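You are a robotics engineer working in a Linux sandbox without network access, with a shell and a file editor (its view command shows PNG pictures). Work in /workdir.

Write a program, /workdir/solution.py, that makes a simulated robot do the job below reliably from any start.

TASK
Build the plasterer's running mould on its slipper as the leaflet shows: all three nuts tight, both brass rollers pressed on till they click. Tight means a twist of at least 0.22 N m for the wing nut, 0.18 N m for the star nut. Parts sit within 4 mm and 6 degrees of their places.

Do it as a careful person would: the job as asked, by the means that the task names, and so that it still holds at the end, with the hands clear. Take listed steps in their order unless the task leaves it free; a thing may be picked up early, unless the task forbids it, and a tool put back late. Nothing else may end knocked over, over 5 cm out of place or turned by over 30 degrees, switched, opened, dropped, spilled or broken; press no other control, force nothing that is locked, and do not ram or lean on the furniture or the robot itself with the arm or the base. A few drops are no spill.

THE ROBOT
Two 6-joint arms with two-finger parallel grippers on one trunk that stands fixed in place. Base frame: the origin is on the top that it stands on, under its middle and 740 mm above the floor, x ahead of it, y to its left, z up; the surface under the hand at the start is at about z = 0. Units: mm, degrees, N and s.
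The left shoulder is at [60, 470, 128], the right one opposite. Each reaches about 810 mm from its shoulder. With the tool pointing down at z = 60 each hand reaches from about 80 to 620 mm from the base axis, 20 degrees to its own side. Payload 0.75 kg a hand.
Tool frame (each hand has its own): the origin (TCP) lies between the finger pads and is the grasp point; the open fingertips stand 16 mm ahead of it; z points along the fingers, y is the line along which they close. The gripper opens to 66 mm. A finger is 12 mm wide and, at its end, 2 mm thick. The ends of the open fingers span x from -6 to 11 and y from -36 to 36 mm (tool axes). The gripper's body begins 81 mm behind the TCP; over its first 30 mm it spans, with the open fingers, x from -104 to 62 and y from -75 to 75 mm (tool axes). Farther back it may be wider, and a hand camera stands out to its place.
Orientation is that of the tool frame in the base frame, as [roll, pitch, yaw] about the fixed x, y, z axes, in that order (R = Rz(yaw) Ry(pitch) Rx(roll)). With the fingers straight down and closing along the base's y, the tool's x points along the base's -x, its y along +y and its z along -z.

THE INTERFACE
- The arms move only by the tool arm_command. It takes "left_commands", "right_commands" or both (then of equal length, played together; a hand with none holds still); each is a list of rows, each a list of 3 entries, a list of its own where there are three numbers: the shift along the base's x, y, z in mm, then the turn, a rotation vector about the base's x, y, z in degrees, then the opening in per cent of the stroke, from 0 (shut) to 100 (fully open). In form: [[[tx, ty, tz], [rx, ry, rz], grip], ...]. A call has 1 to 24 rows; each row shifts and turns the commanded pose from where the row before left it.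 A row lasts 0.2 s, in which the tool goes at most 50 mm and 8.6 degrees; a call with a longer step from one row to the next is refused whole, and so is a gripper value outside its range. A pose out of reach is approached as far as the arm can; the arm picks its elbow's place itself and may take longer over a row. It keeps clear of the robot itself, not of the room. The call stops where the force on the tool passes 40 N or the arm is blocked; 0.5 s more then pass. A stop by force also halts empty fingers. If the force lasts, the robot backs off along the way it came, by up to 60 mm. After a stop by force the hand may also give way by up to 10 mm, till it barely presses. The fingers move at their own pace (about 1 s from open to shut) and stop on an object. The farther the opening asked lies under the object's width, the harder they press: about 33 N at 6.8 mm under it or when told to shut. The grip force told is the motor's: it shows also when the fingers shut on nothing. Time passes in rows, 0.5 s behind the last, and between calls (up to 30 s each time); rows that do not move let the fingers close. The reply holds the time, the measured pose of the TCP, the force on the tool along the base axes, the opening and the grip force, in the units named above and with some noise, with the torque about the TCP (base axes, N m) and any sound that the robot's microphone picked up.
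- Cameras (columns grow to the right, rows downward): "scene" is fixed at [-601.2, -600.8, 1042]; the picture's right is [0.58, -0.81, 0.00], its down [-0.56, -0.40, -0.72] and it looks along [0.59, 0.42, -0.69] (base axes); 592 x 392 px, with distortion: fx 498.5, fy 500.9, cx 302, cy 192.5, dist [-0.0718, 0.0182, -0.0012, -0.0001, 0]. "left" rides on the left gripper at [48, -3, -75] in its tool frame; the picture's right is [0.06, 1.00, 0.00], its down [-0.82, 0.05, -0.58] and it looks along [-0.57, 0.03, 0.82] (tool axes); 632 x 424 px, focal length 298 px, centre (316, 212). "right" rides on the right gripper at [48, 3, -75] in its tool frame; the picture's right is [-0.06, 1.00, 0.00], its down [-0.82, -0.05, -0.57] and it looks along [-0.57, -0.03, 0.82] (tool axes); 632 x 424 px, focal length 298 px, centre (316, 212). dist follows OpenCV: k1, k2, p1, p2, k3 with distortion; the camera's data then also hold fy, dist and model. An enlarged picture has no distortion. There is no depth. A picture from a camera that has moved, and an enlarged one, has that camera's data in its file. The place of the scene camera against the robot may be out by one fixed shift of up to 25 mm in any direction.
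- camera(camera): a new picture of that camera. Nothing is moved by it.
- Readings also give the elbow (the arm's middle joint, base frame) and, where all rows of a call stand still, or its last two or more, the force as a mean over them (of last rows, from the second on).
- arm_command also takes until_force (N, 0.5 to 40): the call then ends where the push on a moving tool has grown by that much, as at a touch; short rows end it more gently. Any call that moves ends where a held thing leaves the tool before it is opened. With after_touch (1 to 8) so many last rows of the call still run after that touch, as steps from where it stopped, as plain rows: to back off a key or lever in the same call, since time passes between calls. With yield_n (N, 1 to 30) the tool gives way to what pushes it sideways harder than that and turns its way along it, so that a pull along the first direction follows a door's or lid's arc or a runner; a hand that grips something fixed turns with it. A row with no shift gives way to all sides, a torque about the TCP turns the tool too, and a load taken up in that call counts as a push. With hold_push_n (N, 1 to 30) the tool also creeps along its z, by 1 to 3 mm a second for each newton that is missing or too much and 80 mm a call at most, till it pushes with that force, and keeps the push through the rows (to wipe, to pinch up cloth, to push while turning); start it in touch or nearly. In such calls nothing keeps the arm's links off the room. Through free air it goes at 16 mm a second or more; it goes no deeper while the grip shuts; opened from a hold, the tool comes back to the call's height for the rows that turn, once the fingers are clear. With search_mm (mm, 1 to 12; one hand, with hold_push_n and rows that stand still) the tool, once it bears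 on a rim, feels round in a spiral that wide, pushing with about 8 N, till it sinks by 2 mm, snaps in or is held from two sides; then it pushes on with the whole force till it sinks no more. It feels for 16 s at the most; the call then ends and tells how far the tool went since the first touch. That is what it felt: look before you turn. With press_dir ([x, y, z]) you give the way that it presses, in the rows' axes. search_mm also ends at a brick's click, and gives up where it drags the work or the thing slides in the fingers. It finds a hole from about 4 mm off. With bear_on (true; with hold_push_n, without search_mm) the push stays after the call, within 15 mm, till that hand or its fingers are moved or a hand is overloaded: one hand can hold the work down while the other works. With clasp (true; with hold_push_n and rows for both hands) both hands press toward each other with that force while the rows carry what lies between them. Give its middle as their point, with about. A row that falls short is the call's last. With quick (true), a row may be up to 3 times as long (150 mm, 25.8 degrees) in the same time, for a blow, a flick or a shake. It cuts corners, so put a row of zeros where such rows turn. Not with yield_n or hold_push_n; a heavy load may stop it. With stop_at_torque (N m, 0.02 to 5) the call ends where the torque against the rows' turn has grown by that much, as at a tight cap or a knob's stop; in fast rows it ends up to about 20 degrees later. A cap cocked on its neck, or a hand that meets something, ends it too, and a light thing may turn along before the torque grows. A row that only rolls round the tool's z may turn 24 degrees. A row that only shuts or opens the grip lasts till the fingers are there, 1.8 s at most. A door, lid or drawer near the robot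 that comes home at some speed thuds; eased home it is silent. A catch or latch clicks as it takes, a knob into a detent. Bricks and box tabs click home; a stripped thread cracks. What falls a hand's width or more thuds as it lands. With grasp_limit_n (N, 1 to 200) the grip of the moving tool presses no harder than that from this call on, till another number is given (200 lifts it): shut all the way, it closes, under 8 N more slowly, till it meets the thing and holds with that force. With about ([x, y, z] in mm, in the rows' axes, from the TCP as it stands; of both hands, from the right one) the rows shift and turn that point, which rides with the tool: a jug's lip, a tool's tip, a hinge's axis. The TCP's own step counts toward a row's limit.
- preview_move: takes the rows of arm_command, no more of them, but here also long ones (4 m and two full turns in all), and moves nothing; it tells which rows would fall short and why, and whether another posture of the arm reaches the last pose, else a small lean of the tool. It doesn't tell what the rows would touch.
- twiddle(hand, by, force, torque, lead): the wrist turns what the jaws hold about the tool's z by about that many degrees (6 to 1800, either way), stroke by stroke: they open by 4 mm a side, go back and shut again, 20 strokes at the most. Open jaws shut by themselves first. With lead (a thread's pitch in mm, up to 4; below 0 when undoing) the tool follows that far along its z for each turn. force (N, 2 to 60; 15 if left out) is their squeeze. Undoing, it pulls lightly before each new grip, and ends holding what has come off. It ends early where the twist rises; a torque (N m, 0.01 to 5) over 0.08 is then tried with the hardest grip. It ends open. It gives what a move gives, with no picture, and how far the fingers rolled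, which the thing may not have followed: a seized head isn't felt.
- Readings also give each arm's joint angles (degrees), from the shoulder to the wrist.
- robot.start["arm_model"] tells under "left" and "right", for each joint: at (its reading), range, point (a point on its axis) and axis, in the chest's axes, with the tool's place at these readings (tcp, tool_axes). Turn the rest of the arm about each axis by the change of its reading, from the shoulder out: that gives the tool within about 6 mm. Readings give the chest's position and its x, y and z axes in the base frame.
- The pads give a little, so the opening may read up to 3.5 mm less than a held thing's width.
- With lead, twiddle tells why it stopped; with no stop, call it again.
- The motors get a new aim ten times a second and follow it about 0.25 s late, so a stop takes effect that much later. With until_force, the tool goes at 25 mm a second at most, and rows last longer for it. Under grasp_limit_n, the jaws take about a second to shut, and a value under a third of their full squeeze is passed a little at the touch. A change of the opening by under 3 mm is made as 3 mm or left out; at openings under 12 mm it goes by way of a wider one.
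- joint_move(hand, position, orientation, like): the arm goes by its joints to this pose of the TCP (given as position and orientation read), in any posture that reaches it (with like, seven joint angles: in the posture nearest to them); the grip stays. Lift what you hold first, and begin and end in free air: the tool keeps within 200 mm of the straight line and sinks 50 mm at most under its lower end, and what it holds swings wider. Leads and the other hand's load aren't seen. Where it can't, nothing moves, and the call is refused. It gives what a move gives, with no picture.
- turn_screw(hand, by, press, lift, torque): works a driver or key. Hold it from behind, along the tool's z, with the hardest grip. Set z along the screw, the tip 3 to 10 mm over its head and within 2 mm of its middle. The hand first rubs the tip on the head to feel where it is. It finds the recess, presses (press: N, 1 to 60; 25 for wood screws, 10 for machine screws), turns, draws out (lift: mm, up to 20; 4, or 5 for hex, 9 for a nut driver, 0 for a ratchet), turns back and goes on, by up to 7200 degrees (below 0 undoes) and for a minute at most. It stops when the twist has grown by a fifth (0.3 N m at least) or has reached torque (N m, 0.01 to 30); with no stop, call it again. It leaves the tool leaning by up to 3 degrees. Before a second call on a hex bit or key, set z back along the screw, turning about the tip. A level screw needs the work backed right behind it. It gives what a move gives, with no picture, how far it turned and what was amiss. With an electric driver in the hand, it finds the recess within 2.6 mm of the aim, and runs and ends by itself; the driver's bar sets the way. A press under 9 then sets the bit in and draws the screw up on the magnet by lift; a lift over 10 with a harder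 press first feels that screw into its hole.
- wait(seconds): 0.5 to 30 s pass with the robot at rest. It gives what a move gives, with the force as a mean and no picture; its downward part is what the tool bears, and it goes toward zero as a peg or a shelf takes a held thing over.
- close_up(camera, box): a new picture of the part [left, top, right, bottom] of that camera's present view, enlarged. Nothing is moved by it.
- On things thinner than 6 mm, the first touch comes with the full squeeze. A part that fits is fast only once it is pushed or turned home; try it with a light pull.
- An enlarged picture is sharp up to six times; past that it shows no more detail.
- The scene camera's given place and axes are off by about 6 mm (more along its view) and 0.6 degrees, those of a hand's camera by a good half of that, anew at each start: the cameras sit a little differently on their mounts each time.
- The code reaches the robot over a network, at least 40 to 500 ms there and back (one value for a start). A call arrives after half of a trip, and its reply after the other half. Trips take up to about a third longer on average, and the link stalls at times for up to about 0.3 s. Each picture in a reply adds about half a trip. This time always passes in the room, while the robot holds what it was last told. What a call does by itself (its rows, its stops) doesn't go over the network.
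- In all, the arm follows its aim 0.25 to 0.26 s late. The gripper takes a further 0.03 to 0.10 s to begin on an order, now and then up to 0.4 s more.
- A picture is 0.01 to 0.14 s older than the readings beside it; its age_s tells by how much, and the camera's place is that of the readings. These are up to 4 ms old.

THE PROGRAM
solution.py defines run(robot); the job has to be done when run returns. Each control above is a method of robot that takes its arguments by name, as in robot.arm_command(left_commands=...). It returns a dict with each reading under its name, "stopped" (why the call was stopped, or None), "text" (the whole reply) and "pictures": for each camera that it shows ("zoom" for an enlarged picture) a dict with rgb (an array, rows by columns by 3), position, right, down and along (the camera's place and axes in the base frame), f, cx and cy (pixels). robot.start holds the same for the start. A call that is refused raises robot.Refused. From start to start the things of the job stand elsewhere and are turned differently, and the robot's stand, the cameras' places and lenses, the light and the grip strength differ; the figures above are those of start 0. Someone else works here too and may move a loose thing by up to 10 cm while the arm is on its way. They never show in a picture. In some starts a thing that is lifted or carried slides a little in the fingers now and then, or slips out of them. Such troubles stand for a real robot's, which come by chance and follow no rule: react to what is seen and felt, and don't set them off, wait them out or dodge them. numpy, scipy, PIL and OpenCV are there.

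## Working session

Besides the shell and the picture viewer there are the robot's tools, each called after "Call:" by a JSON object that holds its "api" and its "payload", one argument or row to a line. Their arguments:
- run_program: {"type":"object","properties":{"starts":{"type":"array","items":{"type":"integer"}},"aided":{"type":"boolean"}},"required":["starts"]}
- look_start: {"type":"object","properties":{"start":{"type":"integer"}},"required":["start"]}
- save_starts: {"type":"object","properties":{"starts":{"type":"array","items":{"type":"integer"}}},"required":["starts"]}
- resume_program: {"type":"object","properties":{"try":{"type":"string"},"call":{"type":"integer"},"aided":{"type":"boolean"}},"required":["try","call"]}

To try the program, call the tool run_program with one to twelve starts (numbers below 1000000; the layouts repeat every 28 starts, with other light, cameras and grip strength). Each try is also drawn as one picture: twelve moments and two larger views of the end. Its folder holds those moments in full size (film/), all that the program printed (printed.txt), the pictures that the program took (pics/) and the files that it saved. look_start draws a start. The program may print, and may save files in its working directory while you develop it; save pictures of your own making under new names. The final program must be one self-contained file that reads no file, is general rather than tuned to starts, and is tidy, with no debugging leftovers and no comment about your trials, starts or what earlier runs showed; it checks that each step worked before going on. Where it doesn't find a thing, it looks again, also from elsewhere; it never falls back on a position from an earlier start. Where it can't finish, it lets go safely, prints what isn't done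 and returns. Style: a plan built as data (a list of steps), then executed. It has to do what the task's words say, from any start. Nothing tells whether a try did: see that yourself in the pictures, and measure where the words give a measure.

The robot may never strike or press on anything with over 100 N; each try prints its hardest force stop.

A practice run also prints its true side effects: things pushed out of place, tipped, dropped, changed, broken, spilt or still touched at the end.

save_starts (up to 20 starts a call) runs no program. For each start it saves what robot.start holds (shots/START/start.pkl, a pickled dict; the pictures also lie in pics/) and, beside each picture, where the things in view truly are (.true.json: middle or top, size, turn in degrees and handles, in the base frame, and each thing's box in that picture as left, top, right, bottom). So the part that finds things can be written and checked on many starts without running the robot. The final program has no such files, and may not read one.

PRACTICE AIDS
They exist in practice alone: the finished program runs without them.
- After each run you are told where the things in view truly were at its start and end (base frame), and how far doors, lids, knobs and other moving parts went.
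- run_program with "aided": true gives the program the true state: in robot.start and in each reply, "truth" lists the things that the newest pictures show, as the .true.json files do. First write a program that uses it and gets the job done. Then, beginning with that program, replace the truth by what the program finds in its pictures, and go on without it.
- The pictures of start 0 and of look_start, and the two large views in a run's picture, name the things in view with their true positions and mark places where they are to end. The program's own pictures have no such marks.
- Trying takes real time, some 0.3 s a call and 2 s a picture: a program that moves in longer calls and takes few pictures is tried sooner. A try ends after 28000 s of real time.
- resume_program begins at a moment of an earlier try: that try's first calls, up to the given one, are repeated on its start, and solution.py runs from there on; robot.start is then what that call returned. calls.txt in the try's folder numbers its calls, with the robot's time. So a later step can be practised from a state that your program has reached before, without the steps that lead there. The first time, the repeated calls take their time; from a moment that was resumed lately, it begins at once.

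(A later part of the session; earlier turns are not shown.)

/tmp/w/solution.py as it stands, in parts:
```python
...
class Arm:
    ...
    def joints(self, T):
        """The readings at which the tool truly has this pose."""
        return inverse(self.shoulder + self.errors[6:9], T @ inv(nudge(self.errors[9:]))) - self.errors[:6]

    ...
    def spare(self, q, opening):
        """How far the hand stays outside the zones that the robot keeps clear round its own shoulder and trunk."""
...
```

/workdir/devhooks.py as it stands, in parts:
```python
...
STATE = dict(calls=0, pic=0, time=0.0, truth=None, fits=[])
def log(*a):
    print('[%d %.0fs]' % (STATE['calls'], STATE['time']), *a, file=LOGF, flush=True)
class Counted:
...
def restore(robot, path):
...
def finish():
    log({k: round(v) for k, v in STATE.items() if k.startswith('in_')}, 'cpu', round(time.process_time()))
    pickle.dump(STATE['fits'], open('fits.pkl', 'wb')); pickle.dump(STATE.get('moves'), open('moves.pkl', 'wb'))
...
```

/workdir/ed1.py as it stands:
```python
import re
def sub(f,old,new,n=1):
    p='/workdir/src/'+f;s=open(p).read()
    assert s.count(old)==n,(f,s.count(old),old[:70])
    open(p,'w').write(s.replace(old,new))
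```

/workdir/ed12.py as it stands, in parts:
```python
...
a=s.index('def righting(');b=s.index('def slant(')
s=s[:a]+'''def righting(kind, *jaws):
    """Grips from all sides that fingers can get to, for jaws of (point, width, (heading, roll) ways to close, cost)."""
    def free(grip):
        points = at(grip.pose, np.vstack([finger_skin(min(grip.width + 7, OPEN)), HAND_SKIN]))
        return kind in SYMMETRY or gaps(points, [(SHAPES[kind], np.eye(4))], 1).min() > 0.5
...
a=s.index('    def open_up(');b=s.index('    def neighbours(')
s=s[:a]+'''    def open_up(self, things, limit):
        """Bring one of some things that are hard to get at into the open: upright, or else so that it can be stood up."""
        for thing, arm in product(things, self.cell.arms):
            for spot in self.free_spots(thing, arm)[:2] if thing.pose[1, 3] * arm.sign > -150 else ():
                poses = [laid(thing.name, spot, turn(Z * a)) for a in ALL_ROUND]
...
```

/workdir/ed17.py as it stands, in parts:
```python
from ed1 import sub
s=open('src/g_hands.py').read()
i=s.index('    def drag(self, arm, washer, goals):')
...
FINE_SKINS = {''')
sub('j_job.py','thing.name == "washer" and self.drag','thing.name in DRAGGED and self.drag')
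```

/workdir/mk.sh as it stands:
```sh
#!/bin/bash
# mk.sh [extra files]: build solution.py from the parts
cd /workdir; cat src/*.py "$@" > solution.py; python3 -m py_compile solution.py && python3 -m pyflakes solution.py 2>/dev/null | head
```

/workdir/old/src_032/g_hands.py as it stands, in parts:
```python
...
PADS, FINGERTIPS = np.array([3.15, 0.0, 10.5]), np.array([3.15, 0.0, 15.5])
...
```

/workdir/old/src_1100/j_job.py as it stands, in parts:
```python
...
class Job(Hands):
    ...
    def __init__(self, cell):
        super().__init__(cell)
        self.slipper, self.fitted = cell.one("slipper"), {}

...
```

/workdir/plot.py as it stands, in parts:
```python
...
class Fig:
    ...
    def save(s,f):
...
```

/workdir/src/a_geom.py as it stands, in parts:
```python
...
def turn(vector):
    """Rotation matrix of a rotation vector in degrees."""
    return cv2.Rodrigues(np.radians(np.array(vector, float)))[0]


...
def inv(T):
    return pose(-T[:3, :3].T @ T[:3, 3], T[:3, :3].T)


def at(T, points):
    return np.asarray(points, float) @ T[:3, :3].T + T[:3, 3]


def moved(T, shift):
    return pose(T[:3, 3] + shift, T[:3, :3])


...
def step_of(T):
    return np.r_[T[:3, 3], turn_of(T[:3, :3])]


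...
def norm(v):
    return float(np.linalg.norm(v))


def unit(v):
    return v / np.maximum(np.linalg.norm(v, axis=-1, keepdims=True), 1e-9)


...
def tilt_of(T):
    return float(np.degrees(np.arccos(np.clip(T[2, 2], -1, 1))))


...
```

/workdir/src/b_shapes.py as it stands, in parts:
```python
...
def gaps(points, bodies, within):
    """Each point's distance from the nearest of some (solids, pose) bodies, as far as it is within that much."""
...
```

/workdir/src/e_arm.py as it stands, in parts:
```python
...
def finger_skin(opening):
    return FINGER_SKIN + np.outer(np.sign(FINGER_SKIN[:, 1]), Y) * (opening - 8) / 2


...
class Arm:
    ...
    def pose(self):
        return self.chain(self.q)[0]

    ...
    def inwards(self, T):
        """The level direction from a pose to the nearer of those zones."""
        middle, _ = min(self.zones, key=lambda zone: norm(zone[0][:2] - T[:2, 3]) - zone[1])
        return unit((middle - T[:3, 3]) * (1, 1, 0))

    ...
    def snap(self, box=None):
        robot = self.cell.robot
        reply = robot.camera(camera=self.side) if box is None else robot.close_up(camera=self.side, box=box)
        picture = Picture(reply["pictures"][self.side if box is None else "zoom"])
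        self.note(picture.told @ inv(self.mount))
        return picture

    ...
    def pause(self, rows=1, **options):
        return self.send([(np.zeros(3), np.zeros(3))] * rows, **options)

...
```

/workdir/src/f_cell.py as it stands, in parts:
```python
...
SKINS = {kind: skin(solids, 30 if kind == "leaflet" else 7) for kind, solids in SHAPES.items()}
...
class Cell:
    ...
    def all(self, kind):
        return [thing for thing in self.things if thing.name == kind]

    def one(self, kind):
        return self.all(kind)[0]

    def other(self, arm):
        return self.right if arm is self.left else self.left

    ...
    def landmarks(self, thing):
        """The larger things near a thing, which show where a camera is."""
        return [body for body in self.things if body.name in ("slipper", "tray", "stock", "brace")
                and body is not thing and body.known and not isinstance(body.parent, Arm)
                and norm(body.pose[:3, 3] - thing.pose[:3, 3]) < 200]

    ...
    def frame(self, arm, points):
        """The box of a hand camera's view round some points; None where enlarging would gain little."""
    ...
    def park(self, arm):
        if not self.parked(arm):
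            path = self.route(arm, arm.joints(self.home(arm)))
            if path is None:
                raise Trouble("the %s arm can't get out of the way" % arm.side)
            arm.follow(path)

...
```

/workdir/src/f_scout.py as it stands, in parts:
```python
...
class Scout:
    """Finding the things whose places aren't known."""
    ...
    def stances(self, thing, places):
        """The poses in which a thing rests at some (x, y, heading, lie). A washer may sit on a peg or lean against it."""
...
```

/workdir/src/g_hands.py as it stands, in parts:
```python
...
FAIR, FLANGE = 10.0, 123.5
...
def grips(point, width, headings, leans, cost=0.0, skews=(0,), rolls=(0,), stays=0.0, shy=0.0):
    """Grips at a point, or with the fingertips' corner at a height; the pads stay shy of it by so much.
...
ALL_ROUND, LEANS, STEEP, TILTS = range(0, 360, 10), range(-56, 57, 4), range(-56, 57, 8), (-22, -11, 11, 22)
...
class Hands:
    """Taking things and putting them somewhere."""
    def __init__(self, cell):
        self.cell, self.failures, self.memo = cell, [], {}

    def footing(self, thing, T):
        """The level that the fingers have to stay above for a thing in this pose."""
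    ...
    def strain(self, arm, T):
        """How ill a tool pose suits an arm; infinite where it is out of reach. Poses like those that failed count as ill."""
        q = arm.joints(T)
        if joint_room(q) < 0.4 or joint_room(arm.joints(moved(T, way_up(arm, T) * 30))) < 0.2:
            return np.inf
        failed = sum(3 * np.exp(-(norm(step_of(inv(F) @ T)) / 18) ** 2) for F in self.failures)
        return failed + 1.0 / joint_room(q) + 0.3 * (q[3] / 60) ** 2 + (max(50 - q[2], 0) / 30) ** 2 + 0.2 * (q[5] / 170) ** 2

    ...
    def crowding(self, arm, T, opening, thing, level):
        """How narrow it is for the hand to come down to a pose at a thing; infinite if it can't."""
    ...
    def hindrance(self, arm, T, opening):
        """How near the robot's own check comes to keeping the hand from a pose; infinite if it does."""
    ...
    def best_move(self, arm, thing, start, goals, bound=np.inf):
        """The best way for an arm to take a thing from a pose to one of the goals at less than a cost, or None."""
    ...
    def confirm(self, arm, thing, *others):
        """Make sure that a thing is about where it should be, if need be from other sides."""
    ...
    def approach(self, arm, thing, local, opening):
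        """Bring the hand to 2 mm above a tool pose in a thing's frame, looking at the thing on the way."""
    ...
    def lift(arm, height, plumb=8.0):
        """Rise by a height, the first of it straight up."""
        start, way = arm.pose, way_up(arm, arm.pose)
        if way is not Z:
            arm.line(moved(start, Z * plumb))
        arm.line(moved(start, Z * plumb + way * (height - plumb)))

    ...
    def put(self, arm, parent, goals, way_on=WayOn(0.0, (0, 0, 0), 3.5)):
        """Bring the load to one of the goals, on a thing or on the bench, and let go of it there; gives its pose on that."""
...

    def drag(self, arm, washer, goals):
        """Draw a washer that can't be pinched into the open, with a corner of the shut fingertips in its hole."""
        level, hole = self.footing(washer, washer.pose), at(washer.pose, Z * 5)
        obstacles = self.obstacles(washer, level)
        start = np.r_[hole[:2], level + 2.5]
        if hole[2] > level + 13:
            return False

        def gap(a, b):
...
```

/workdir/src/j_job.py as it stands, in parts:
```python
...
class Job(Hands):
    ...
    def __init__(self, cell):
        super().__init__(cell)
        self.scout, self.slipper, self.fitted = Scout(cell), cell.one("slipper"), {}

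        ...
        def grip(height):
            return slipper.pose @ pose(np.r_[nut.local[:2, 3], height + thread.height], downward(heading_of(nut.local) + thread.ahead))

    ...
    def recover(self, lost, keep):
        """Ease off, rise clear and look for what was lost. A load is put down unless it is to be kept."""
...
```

```bash
cd /workdir; cat > ed19.py <<'E'
from ed1 import sub
s=open('src/g_hands.py').read()
i=s.index('    def drag(self, arm, washer, goals):')
s=s[:i]+'''    def strokes(self, arm, washer, points, headings):
        """The hand's ways of drawing a corner of the shut fingertips along some points at a washer: (cost, tool poses)."""
        level = self.footing(washer, washer.pose)
        ways = [(grip, [pose(point) @ grip.pose for point in points]) for grip in grips(0, 0, headings, (-52, -45, -38, 38, 45, 52))]
        return [(4 * grip.cost + sum(self.strain(arm, T) + self.crowding(arm, T, 0, washer, level) for T in path), path) for grip, path in ways]

    def stroke(self, arm, washer, ways):
        """Move a washer by the best of some ways of (cost, tool poses, its pose after); False if none will do."""
        for cost, path, end in sorted(ways, key=first)[:12]:
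            if cost < np.inf and all(self.hindrance(arm, T, 0) < np.inf for T in path):
                log('drag', at(path[0], FINGERTIPS), at(path[-1], FINGERTIPS), end[:3, 3], cost, 0, step_of(path[0]))
                before = at(washer.pose, Z * 5)
                self.cell.park(self.cell.other(arm))
                self.approach(arm, washer, inv(washer.pose) @ moved(path[0], Z * 2), 0)
                shift = (at(washer.pose, Z * 5) - before) * (1, 1, 0)
                for T in path:
                    self.creep(arm, moved(T, shift))
                self.lift(arm, 30)
                slope = tilt_of(end) / 6
                washer.put(None, moved(end, shift), (2, 2, 0.1 + slope / 3, 0.1 + slope, 0.1 + slope, 2))
                self.confirm(arm, washer, *self.cell.landmarks(washer))
                return True
        return False

    def unseat(self, arm, washer):
        """Tip a washer off its peg, away from the shoulder, by pressing on its rim."""
        top, ways = at(washer.pose, Z * 5), []
        obstacles = self.obstacles(washer, self.footing(washer, washer.pose))
        for heading in range(0, 360, 15):
            ray = turn(Z * heading) @ X
            end = self.scout.stances(washer, np.array([[*(top + 15 * ray)[:2], 0, 0]]))[0]
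            if ray[0] > 0.2 and ray @ arm.inwards(end) < 0 and gaps(at(end, [0 * Z]) + 6 * ray, obstacles, 12).min() > 9:
                points = [top + far * ray - Z * deep for far, deep in ((11, 2), (14, 4), (18, 7))]
                ways += [(cost + 4 * ray @ arm.inwards(end), path, end) for cost, path in self.strokes(arm, washer, points, (heading - 90, heading + 90))]
        return self.stroke(arm, washer, ways)

    def drag(self, arm, washer, goals):
        """Draw a washer that can't be pinched into the open, with a corner of the shut fingertips in its hole."""
        level, hole = self.footing(washer, washer.pose), at(washer.pose, Z * 5)
        obstacles = self.obstacles(washer, level)
        start = np.r_[hole[:2], level + 2.5]
        if hole[2] > level + 13:
            return self.unseat(arm, washer)

        def gap(a, b):
            return gaps(np.linspace(a, b, 15), obstacles, 40).min()

        rays = [turn(Z * heading) @ X for heading in range(0, 360, 15)]
        turns = [start + ray * far for ray in rays for far in (7, 14, 24) if gap(start, start + ray * far) > min(gap(start, start), 11.5) - 0.3]
        ways = [(via, via + ray * far) for via in turns if gap(via, via) > 12 for ray in rays[::2] for far in (10, 25, 40)]
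        ways = [(via, end) for via, end in ways if gap(via, end) > 12
                and all(self.footing(washer, pose(end * (1, 1, 0) + 11 * ray)) == level for ray in rays[::6])]
        ways.sort(key=lambda way: (norm(way[0] - start) + norm(way[1] - way[0])) / 6 - min(gap(way[1], way[1]), 32) - way[1][0] / 8)
        tried = []
        for via, end in ways:
            if len(tried) < 8 and all(norm(end - other) > 10 for other in tried):
                tried.append(end)
                points = [hole - Z * 3, start + unit(via - start) * 6 - Z * 0.5, via - Z * 0.5, end - Z * 0.5]
                rest = pose(end - Z * 2.5)
                if self.best_move(arm, washer, rest, goals, FAIR) and self.stroke(
                        arm, washer, [(*way, rest) for way in self.strokes(arm, washer, points, ALL_ROUND)]):
                    return True
        return False
'''
open('src/g_hands.py','w').write(s)
sub('g_hands.py','self.cell, self.failures, self.memo = cell, [], {}','self.cell, self.scout, self.failures, self.memo = cell, Scout(cell), [], {}')
sub('j_job.py','self.scout, self.slipper, self.fitted = Scout(cell), cell.one("slipper"), {}','self.slipper, self.fitted = cell.one("slipper"), {}')
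E
python3 ed19.py; cat > exp10.py <<'E'
def run(robot):
    robot=Counted(robot);t0=time.time()
    J=restore(robot,open('/workdir/resume.txt').read().strip());c=J.cell;a=c.right
    w=min(c.all('washer'),key=lambda t:t.pose[1,3]);log('washer',step_of(w.pose))
    def tell(tag,reply):
        p=a.snap(c.frame(a,at(w.pose,SKINS['washer']*1.5)));tr=[(t['centre'],t.get('tilt')) for t in STATE['truth'] if 'washer' in t['name'] and t['centre'][0]<60]
        Image.fromarray(p.rgb).save('p%04d.png'%STATE['calls'])
        f=at(a.pose,finger_skin(0));print(STATE['calls'],tag,'tip',(f[f[:,2].argmin()]-w.pose[:3,3]).round(1),'F',reply['right_force'],'true',tr,a.short)
    def creep(arm,T):
        Hands.creep(arm,T);tell('creep',a.pause(2))
    J.creep=creep
    for k in range(3):
        try:
            J.memo={}
            res=J.unseat(a,w);print('unseat',res,time.time()-t0,step_of(w.pose));tell('after',a.pause(2))
            break
        except Trouble as t:
            print(t);log('TROUBLE',t);J.recover(t.lost,lambda h:False);print(step_of(w.pose))
            if w.pose[2,3]<16.5: break
    finish()
E
echo /workdir/runs/048_start26/ck_0235.pkl > resume.txt; ./mk.sh devhooks.py exp10.py
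```

```text
(no output)
```

Call:
{"api": "resume_program", "payload": {
  "try": "048_start26",
  "call": 235,
  "aided": true
}}

```text
start 26: the program ran to its end; ended at 341 s after 2 calls; force stops 0; side effects: none; picture: runs/049_start26/film.png
truly, at the start (base frame, mm): mould slipper middle [193.0, -4.0, 27.0], turned -63.0 degrees; mould stock middle [215.0, 195.0, 83.0], turned -90.0 degrees; zinc template middle [161.0, 314.0, 89.0], turned -90.0 degrees; mould brace middle [164.0, -329.0, 48.0], turned -52.0 degrees; thick washer middle [18.0, -276.0, 16.0], turned -81.0 degrees; mould brace middle [293.0, -323.0, 48.0], turned -55.0 degrees; thick washer middle [12.0, -340.0, 21.0], turned -90.0 degrees; wing nut middle [70.0, -270.0, 20.0], turned -69.0 degrees; guide roller middle [154.0, 246.0, 9.0], turned -81.0 degrees; wing nut middle [59.0, -338.0, 20.0], turned -105.0 degrees; star nut middle [70.0, 274.0, 15.0], turned -116.0 degrees; leaflet middle [465.0, -3.0, 133.0], turned -94.0 degrees
truly, at the end (base frame, mm): mould slipper middle [202.0, -4.0, 27.0], turned -89.0 degrees; mould stock middle [201.0, -4.0, 83.0], turned -89.0 degrees; zinc template middle [161.0, 314.0, 89.0], turned -90.0 degrees; mould brace middle [245.0, -70.0, 70.0], turned -90.0 degrees; thick washer middle [244.0, -111.0, 37.0], turned -135.0 degrees; mould brace middle [242.0, 62.0, 70.0], turned 91.0 degrees; thick washer middle [12.0, -340.0, 21.0], turned -90.0 degrees; wing nut middle [70.0, -270.0, 20.0], turned -69.0 degrees; guide roller middle [154.0, 246.0, 9.0], turned -81.0 degrees; wing nut middle [59.0, -338.0, 20.0], turned -105.0 degrees; star nut middle [70.0, 274.0, 15.0], turned -116.0 degrees; leaflet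 middle [465.0, -3.0, 133.0], turned -94.0 degrees; masking tape roll middle [510.0, 450.0, 18.0], turned -90.0 degrees
unseat False 0.4290771484375 [  18.86 -341.9    18.01   -0.      0.      0.09]
237 after tip [235.8 234.2  38.2] F [0.7, 0.7, -2.4] true [([12.0, -340.0, 21.0], 0)] False
```

```bash
cd /workdir; cat > t76.py <<'E'
import sys,builtins,pickle,numpy as np,time
src=open('solution.py').read();exec(src)
J=restore(None,'/workdir/runs/048_start26/ck_0235.pkl');c=J.cell;arm=c.right
washer=min(c.all('washer'),key=lambda t:t.pose[1,3])
top=at(washer.pose,Z*5);level=J.footing(washer,washer.pose);obstacles=J.obstacles(washer,level);print(level,top,c.one('tray').pose[:3,3])
for heading in range(0,360,15):
    ray=turn(Z*heading)@X
    end=J.scout.stances(washer,np.array([[*(top+15*ray)[:2],0,0]]))[0]
    if ray[0]<-.3: continue
    print(heading,step_of(end),'%.2f'%(ray@arm.inwards(end)),gaps(at(end,[0*Z])+6*ray,obstacles,12).min())
    for g in grips(0,0,(heading-90,heading+90),(-52,-45,45,52)):
        out=[]
        for far,deep in ((11,2),(18,7)):
            T=pose(top+far*ray-Z*deep)@g.pose;out+=[J.strain(arm,T),J.crowding(arm,T,0,washer,level),arm.spare(arm.joints(T),0),gaps(at(T,finger_skin(0)),obstacles,10).min()]
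        if out[0]<np.inf: print('   ',np.array(out))
E
cd /tmp/w; cp /workdir/solution.py .; python3 /workdir/t76.py; grep -n "def gaps" -A16 /workdir/src/c_sight.py
```

```text
8.0 [  18.86 -341.9    23.01] [  47.08 -301.51   -0.03]
0 [  33.86 -341.9    13.79    0.54   30.96    0.  ] 0.20 12.0
15 [  33.35 -338.02   13.81   -7.75   30.08    0.  ] -0.06 12.0
30 [  31.85 -334.4    13.81  -15.53   26.95    0.  ] -0.31 12.0
45 [  29.47 -331.3    13.81  -22.15   21.8     0.  ] -0.54 12.0
    [  2.35    inf -65.43   3.03   1.12    inf -70.2    3.91]
    [  1.53    inf -55.03   3.03   1.02    inf -58.18   6.35]
    [  1.42    inf -62.31   3.04   0.86    inf -65.37   2.8 ]
    [  1.47    inf -73.29   1.91   0.8     inf -77.61  -0.75]
60 [  26.36 -328.91   13.79  -27.08   15.06    0.  ] -0.73 12.0
    [  0.48    inf -70.24   3.18   0.49    inf -68.99   4.05]
    [  0.46    inf -59.45   3.08   0.46    inf -60.32   5.95]
    [  0.31    inf -65.32   3.08   0.31    inf -65.29   2.94]
    [  0.3     inf -75.4    3.18   0.3     inf -72.57  -0.13]
75 [  22.74 -327.42   13.77  -29.97    7.29    0.  ] -0.87 12.0
    [  0.39    inf -53.47   3.48   0.41    inf -49.96   5.93]
    [  0.37    inf -47.42   3.37   0.38    inf -45.67   6.03]
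    [  0.21    inf -49.61   3.38   0.22    inf -47.07   4.77]
    [  0.21    inf -54.52   3.49   0.22    inf -50.09   0.6 ]
90 [  18.86 -326.9    13.74  -30.64   -0.87    0.  ] -0.96 12.0
    [  0.37    inf -27.89   3.54   0.38    inf -24.3    6.29]
    [  0.32    inf -25.43   3.54   0.33    inf -22.99   6.45]
    [  0.16    inf -25.07   3.54   0.17    inf -22.12   6.59]
    [  0.16    inf -26.82   3.55   0.17    inf -23.39   2.09]
105 [  14.98 -327.42   13.7   -29.13   -8.8     0.  ] -1.00 12.0
    [ 0.35  1.79 -1.49  3.3   0.35  1.57  0.8   6.38]
    [ 0.31  1.64 -0.77  3.39  0.32  1.16  0.87  7.29]
    [0.14 1.63 0.29 3.39 0.15 1.17 1.81 7.11]
    [ 0.14  3.84 -0.46  3.3   0.15   inf  1.72  2.65]
255 [  14.98 -356.39   13.56   28.44   -8.3     0.  ] 0.80 12.0
    [  0.39    inf -70.02   3.5    0.4     inf -78.85   6.76]
    [  0.38    inf -61.46   3.62   0.4     inf -70.44   7.75]
    [  0.22    inf -64.73   3.63   0.23    inf -73.6    5.02]
    [  0.21    inf -72.     3.51   0.21    inf -80.06   0.79]
270 [  18.86 -356.9    13.59   29.76   -0.82    0.  ] 0.94 12.0
    [  0.37    inf -42.86   3.82   0.39    inf -49.37   5.7 ]
    [  0.32    inf -39.71   3.82   0.32    inf -47.24   6.92]
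    [  0.15    inf -39.52   3.82   0.15    inf -46.47   4.39]
    [  0.15    inf -41.78   3.63   0.15    inf -48.51  -0.35]
285 [  22.74 -356.39   13.61   29.14    6.85    0.  ] 1.00 12.0
    [  0.36    inf -13.59   3.76   0.38    inf -19.39   3.09]
    [  0.31    inf -12.7    3.63   0.32    inf -19.18   6.41]
    [  0.11    inf -11.68   3.64   0.11    inf -18.29   1.95]
    [  0.11    inf -12.59   2.09   0.11    inf -18.55  -1.62]
300 [  26.36 -354.89   13.65   26.59   14.22    0.  ] 0.97 12.0
    [ 0.36  2.02 -0.63  3.37  0.39  4.71 -7.81  0.8 ]
    [ 0.31  1.68 -2.27  3.21  0.33   inf -9.62  3.17]
    [ 0.12  1.68 -1.48  3.22  0.11   inf -8.59 -0.42]
    [ 0.11  3.89  0.08  3.15  0.1    inf -6.83 -1.42]
315 [  29.47 -352.51   13.69   22.16   20.79    0.  ] 0.86 12.0
    [ 0.41  2.22  2.5   3.03  0.47  3.11 -3.38  4.35]
    [ 0.44  1.74  0.74  3.03  0.38  1.44 -5.07  4.81]
    [ 0.24  1.74  2.06  3.04  0.19  1.58 -3.79  3.63]
    [ 0.19  3.92  3.06  3.04  0.16   inf -2.91  1.32]
330 [  31.85 -349.4    13.73   16.07   26.06    0.  ] 0.68 12.0
345 [  33.35 -345.79   13.76    8.69   29.56    0.  ] 0.46 12.0
```

```bash
cd /workdir; cat > ed20.py <<'E'
from ed1 import sub
sub('g_hands.py','''            if ray[0] > 0.2 and ray @ arm.inwards(end) < 0 and gaps''','''            if ray @ arm.inwards(end) < -0.8 and gaps''')
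sub('g_hands.py','''                ways += [(cost + 4 * ray @ arm.inwards(end), path, end) for cost, path in self.strokes(arm, washer, points, (heading - 90, heading + 90))]
''','''                ways += [(cost + abs(skew) / 10 - 2 * ray[0] + (20 / max(arm.spare(arm.joints(path[0]), 0), 1)), path, end)
                         for skew in (-30, -20, -10, 0, 10, 20, 30)
                         for cost, path in self.strokes(arm, washer, points, (heading + skew - 90, heading + skew + 90))]
''')
E
python3 ed20.py;  ./mk.sh devhooks.py exp10.py
```

```text
(no output)
```

Call:
{"api": "resume_program", "payload": {
  "try": "048_start26",
  "call": 235,
  "aided": true
}}

```text
start 26: the program ran to its end; ended at 495 s after 112 calls; force stops 0; side effects: none; picture: runs/050_start26/film.png
truly, at the start (base frame, mm): mould slipper middle [193.0, -4.0, 27.0], turned -63.0 degrees; mould stock middle [215.0, 195.0, 83.0], turned -90.0 degrees; zinc template middle [161.0, 314.0, 89.0], turned -90.0 degrees; mould brace middle [164.0, -329.0, 48.0], turned -52.0 degrees; thick washer middle [18.0, -276.0, 16.0], turned -81.0 degrees; mould brace middle [293.0, -323.0, 48.0], turned -55.0 degrees; thick washer middle [12.0, -340.0, 21.0], turned -90.0 degrees; wing nut middle [70.0, -270.0, 20.0], turned -69.0 degrees; guide roller middle [154.0, 246.0, 9.0], turned -81.0 degrees; wing nut middle [59.0, -338.0, 20.0], turned -105.0 degrees; star nut middle [70.0, 274.0, 15.0], turned -116.0 degrees; leaflet middle [465.0, -3.0, 133.0], turned -94.0 degrees
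truly, at the end (base frame, mm): mould slipper middle [202.0, -4.0, 27.0], turned -89.0 degrees; mould stock middle [201.0, -4.0, 83.0], turned -89.0 degrees; zinc template middle [161.0, 314.0, 89.0], turned -90.0 degrees; mould brace middle [245.0, -70.0, 70.0], turned -90.0 degrees; thick washer middle [244.0, -111.0, 37.0], turned -135.0 degrees; mould brace middle [242.0, 62.0, 70.0], turned 91.0 degrees; thick washer middle [12.0, -332.0, 18.0], turned -86.0 degrees; wing nut middle [70.0, -270.0, 20.0], turned -69.0 degrees; guide roller middle [154.0, 246.0, 9.0], turned -81.0 degrees; wing nut middle [59.0, -338.0, 20.0], turned -105.0 degrees; guide roller middle [42.0, 162.0, 9.0], turned -55.0 degrees; star nut middle [70.0, 274.0, 15.0], turned -116.0 degrees; leaflet middle [465.0, -3.0, 133.0], turned -94.0 degrees
258 creep tip [-4.3 11.8  3.3] F [0.3, 4.1, 3.2] true [([9.0, -333.0, 26.0], 72)] False
261 creep tip [-5.4 13.2  1.1] F [-0.5, -1.0, 0.2] true [([12.0, -332.0, 18.0], 59)] False
265 creep tip [-6.5 14.5 -2.6] F [0.4, -1.5, 0.7] true [([12.0, -332.0, 18.0], 59)] False
the washer isn't where it should be
[  16.32 -332.61   13.02  -38.24  -13.06   -4.81]
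```

```bash
cd /workdir && ls && wc -l src/*.py && cat mk.sh && cat exp10.py && cat exp6.py && cat resume.txt; cat one.txt 2>/dev/null
```

```text
__pycache__
a.log
an1.py
an2.pkl
an2.py
an3.pkl
an3.py
an4.py
batch.py
bound.pkl
col0.pkl
col1.pkl
d1.txt
d2.txt
dev.py
dev2.py
devhooks.py
dropidx.pkl
drops.py
dry.py
dry2.py
dry3.py
ed1.py
ed10.py
ed11.py
ed12.py
ed13.py
ed14.py
ed15.py
ed16.py
ed17.py
ed18.py
ed19.py
ed2.py
ed20.py
ed3.py
ed4.py
ed5.py
ed6.py
ed7.py
ed8.py
ed9.py
em.pkl
em0.py
em1.py
ev.sh
ev2.sh
exp1.py
exp10.py
exp2.py
exp3.py
exp4.py
exp5.py
exp6.py
exp7.py
exp8.py
exp9.py
fit.pkl
fr.py
held.py
ins.py
lay.py
lg.sh
lib0.py
lib1.py
m.png
m1.png
m2.png
m3.png
mk.sh
mont.py
o0.txt
o1.txt
o2.txt
off.py
old
ov.py
p1.txt
p2.txt
p4.txt
p9.txt
par.pkl
pics
plot.py
prep.py
probe1.py
prof.py
reg.py
resume.txt
runs
s.log
self.pkl
sf.py
sf2.log
sf2.py
shapefit.py
shots
solution.py
src
starD.pkl
start0
sv.py
t1.py
t10.py
t11.py
t12.py
t13.py
t14.py
t15.py
t16.py
t17.py
t18.py
t19.py
t2.py
t20.py
t21.py
t22.py
t23.py
t24.py
t25.py
t26.py
t27.py
t28.py
t29.py
t3.py
t30.py
t31.py
t32.py
t33.py
t34.py
t35.py
t36.py
t37.py
t38.py
t39.py
t4.py
t40.py
t41.py
t42.py
t43.py
t44.py
t45.py
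t46.py
t47.py
t48.py
t49.py
t5.py
t50.py
t51.py
t52.py
t6.py
t60.py
t61.py
t62.py
t63.py
t64.py
t65.py
t66.py
t67.py
t68.py
t69.py
t7.py
t70.py
t71.py
t72.py
t73.py
t74.py
t75.py
t76.py
t8.py
t9.py
v
w.log
wide.py
   141 src/a_geom.py
   222 src/b_shapes.py
   224 src/c_sight.py
    96 src/d_belief.py
   230 src/e_arm.py
   256 src/f_cell.py
   377 src/f_scout.py
   507 src/g_hands.py
   392 src/j_job.py
  2445 total
#!/bin/bash
# mk.sh [extra files]: build solution.py from the parts
cd /workdir; cat src/*.py "$@" > solution.py; python3 -m py_compile solution.py && python3 -m pyflakes solution.py 2>/dev/null | head
def run(robot):
    robot=Counted(robot);t0=time.time()
    J=restore(robot,open('/workdir/resume.txt').read().strip());c=J.cell;a=c.right
    w=min(c.all('washer'),key=lambda t:t.pose[1,3]);log('washer',step_of(w.pose))
    def tell(tag,reply):
        p=a.snap(c.frame(a,at(w.pose,SKINS['washer']*1.5)));tr=[(t['centre'],t.get('tilt')) for t in STATE['truth'] if 'washer' in t['name'] and t['centre'][0]<60]
        Image.fromarray(p.rgb).save('p%04d.png'%STATE['calls'])
        f=at(a.pose,finger_skin(0));print(STATE['calls'],tag,'tip',(f[f[:,2].argmin()]-w.pose[:3,3]).round(1),'F',reply['right_force'],'true',tr,a.short)
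    def creep(arm,T):
        Hands.creep(arm,T);tell('creep',a.pause(2))
    J.creep=creep
    for k in range(3):
        try:
            J.memo={}
            res=J.unseat(a,w);print('unseat',res,time.time()-t0,step_of(w.pose));tell('after',a.pause(2))
            break
        except Trouble as t:
            print(t);log('TROUBLE',t);J.recover(t.lost,lambda h:False);print(step_of(w.pose))
            if w.pose[2,3]<16.5: break
    finish()
def run(robot):
    robot=Counted(robot);t0=time.time()
    if robot.start['time']>0:
        def far(p):
            c=pickle.load(open(p,'rb'))[0].cell
            return sum(norm((a.read-reading(robot.start,a.side))[:3,3]) for a in c.arms)
        J=restore(robot,min(open('/workdir/resume.txt').read().split(),key=far))
    else:
        J=Job(Cell(robot));J.n=0
    try:
        stop=J.n+1 if robot.start['time']>0 and os.path.exists('/workdir/one.txt') else len(PLAN)
        while J.n<stop:
            log('STEP',J.n,*PLAN[J.n],'real %.0f'%(time.time()-t0))
            if not J.attempt(*PLAN[J.n]): print('FAILED',PLAN[J.n]);break
            J.n+=1;J.memo={};checkpoint(J,J.n)
    except Exception: log(traceback.format_exc());print(traceback.format_exc()[-400:])
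    finish();print('step',J.n,'real %.0f'%(time.time()-t0),'sim %.0f'%STATE['time'])
/workdir/runs/048_start26/ck_0235.pkl
```

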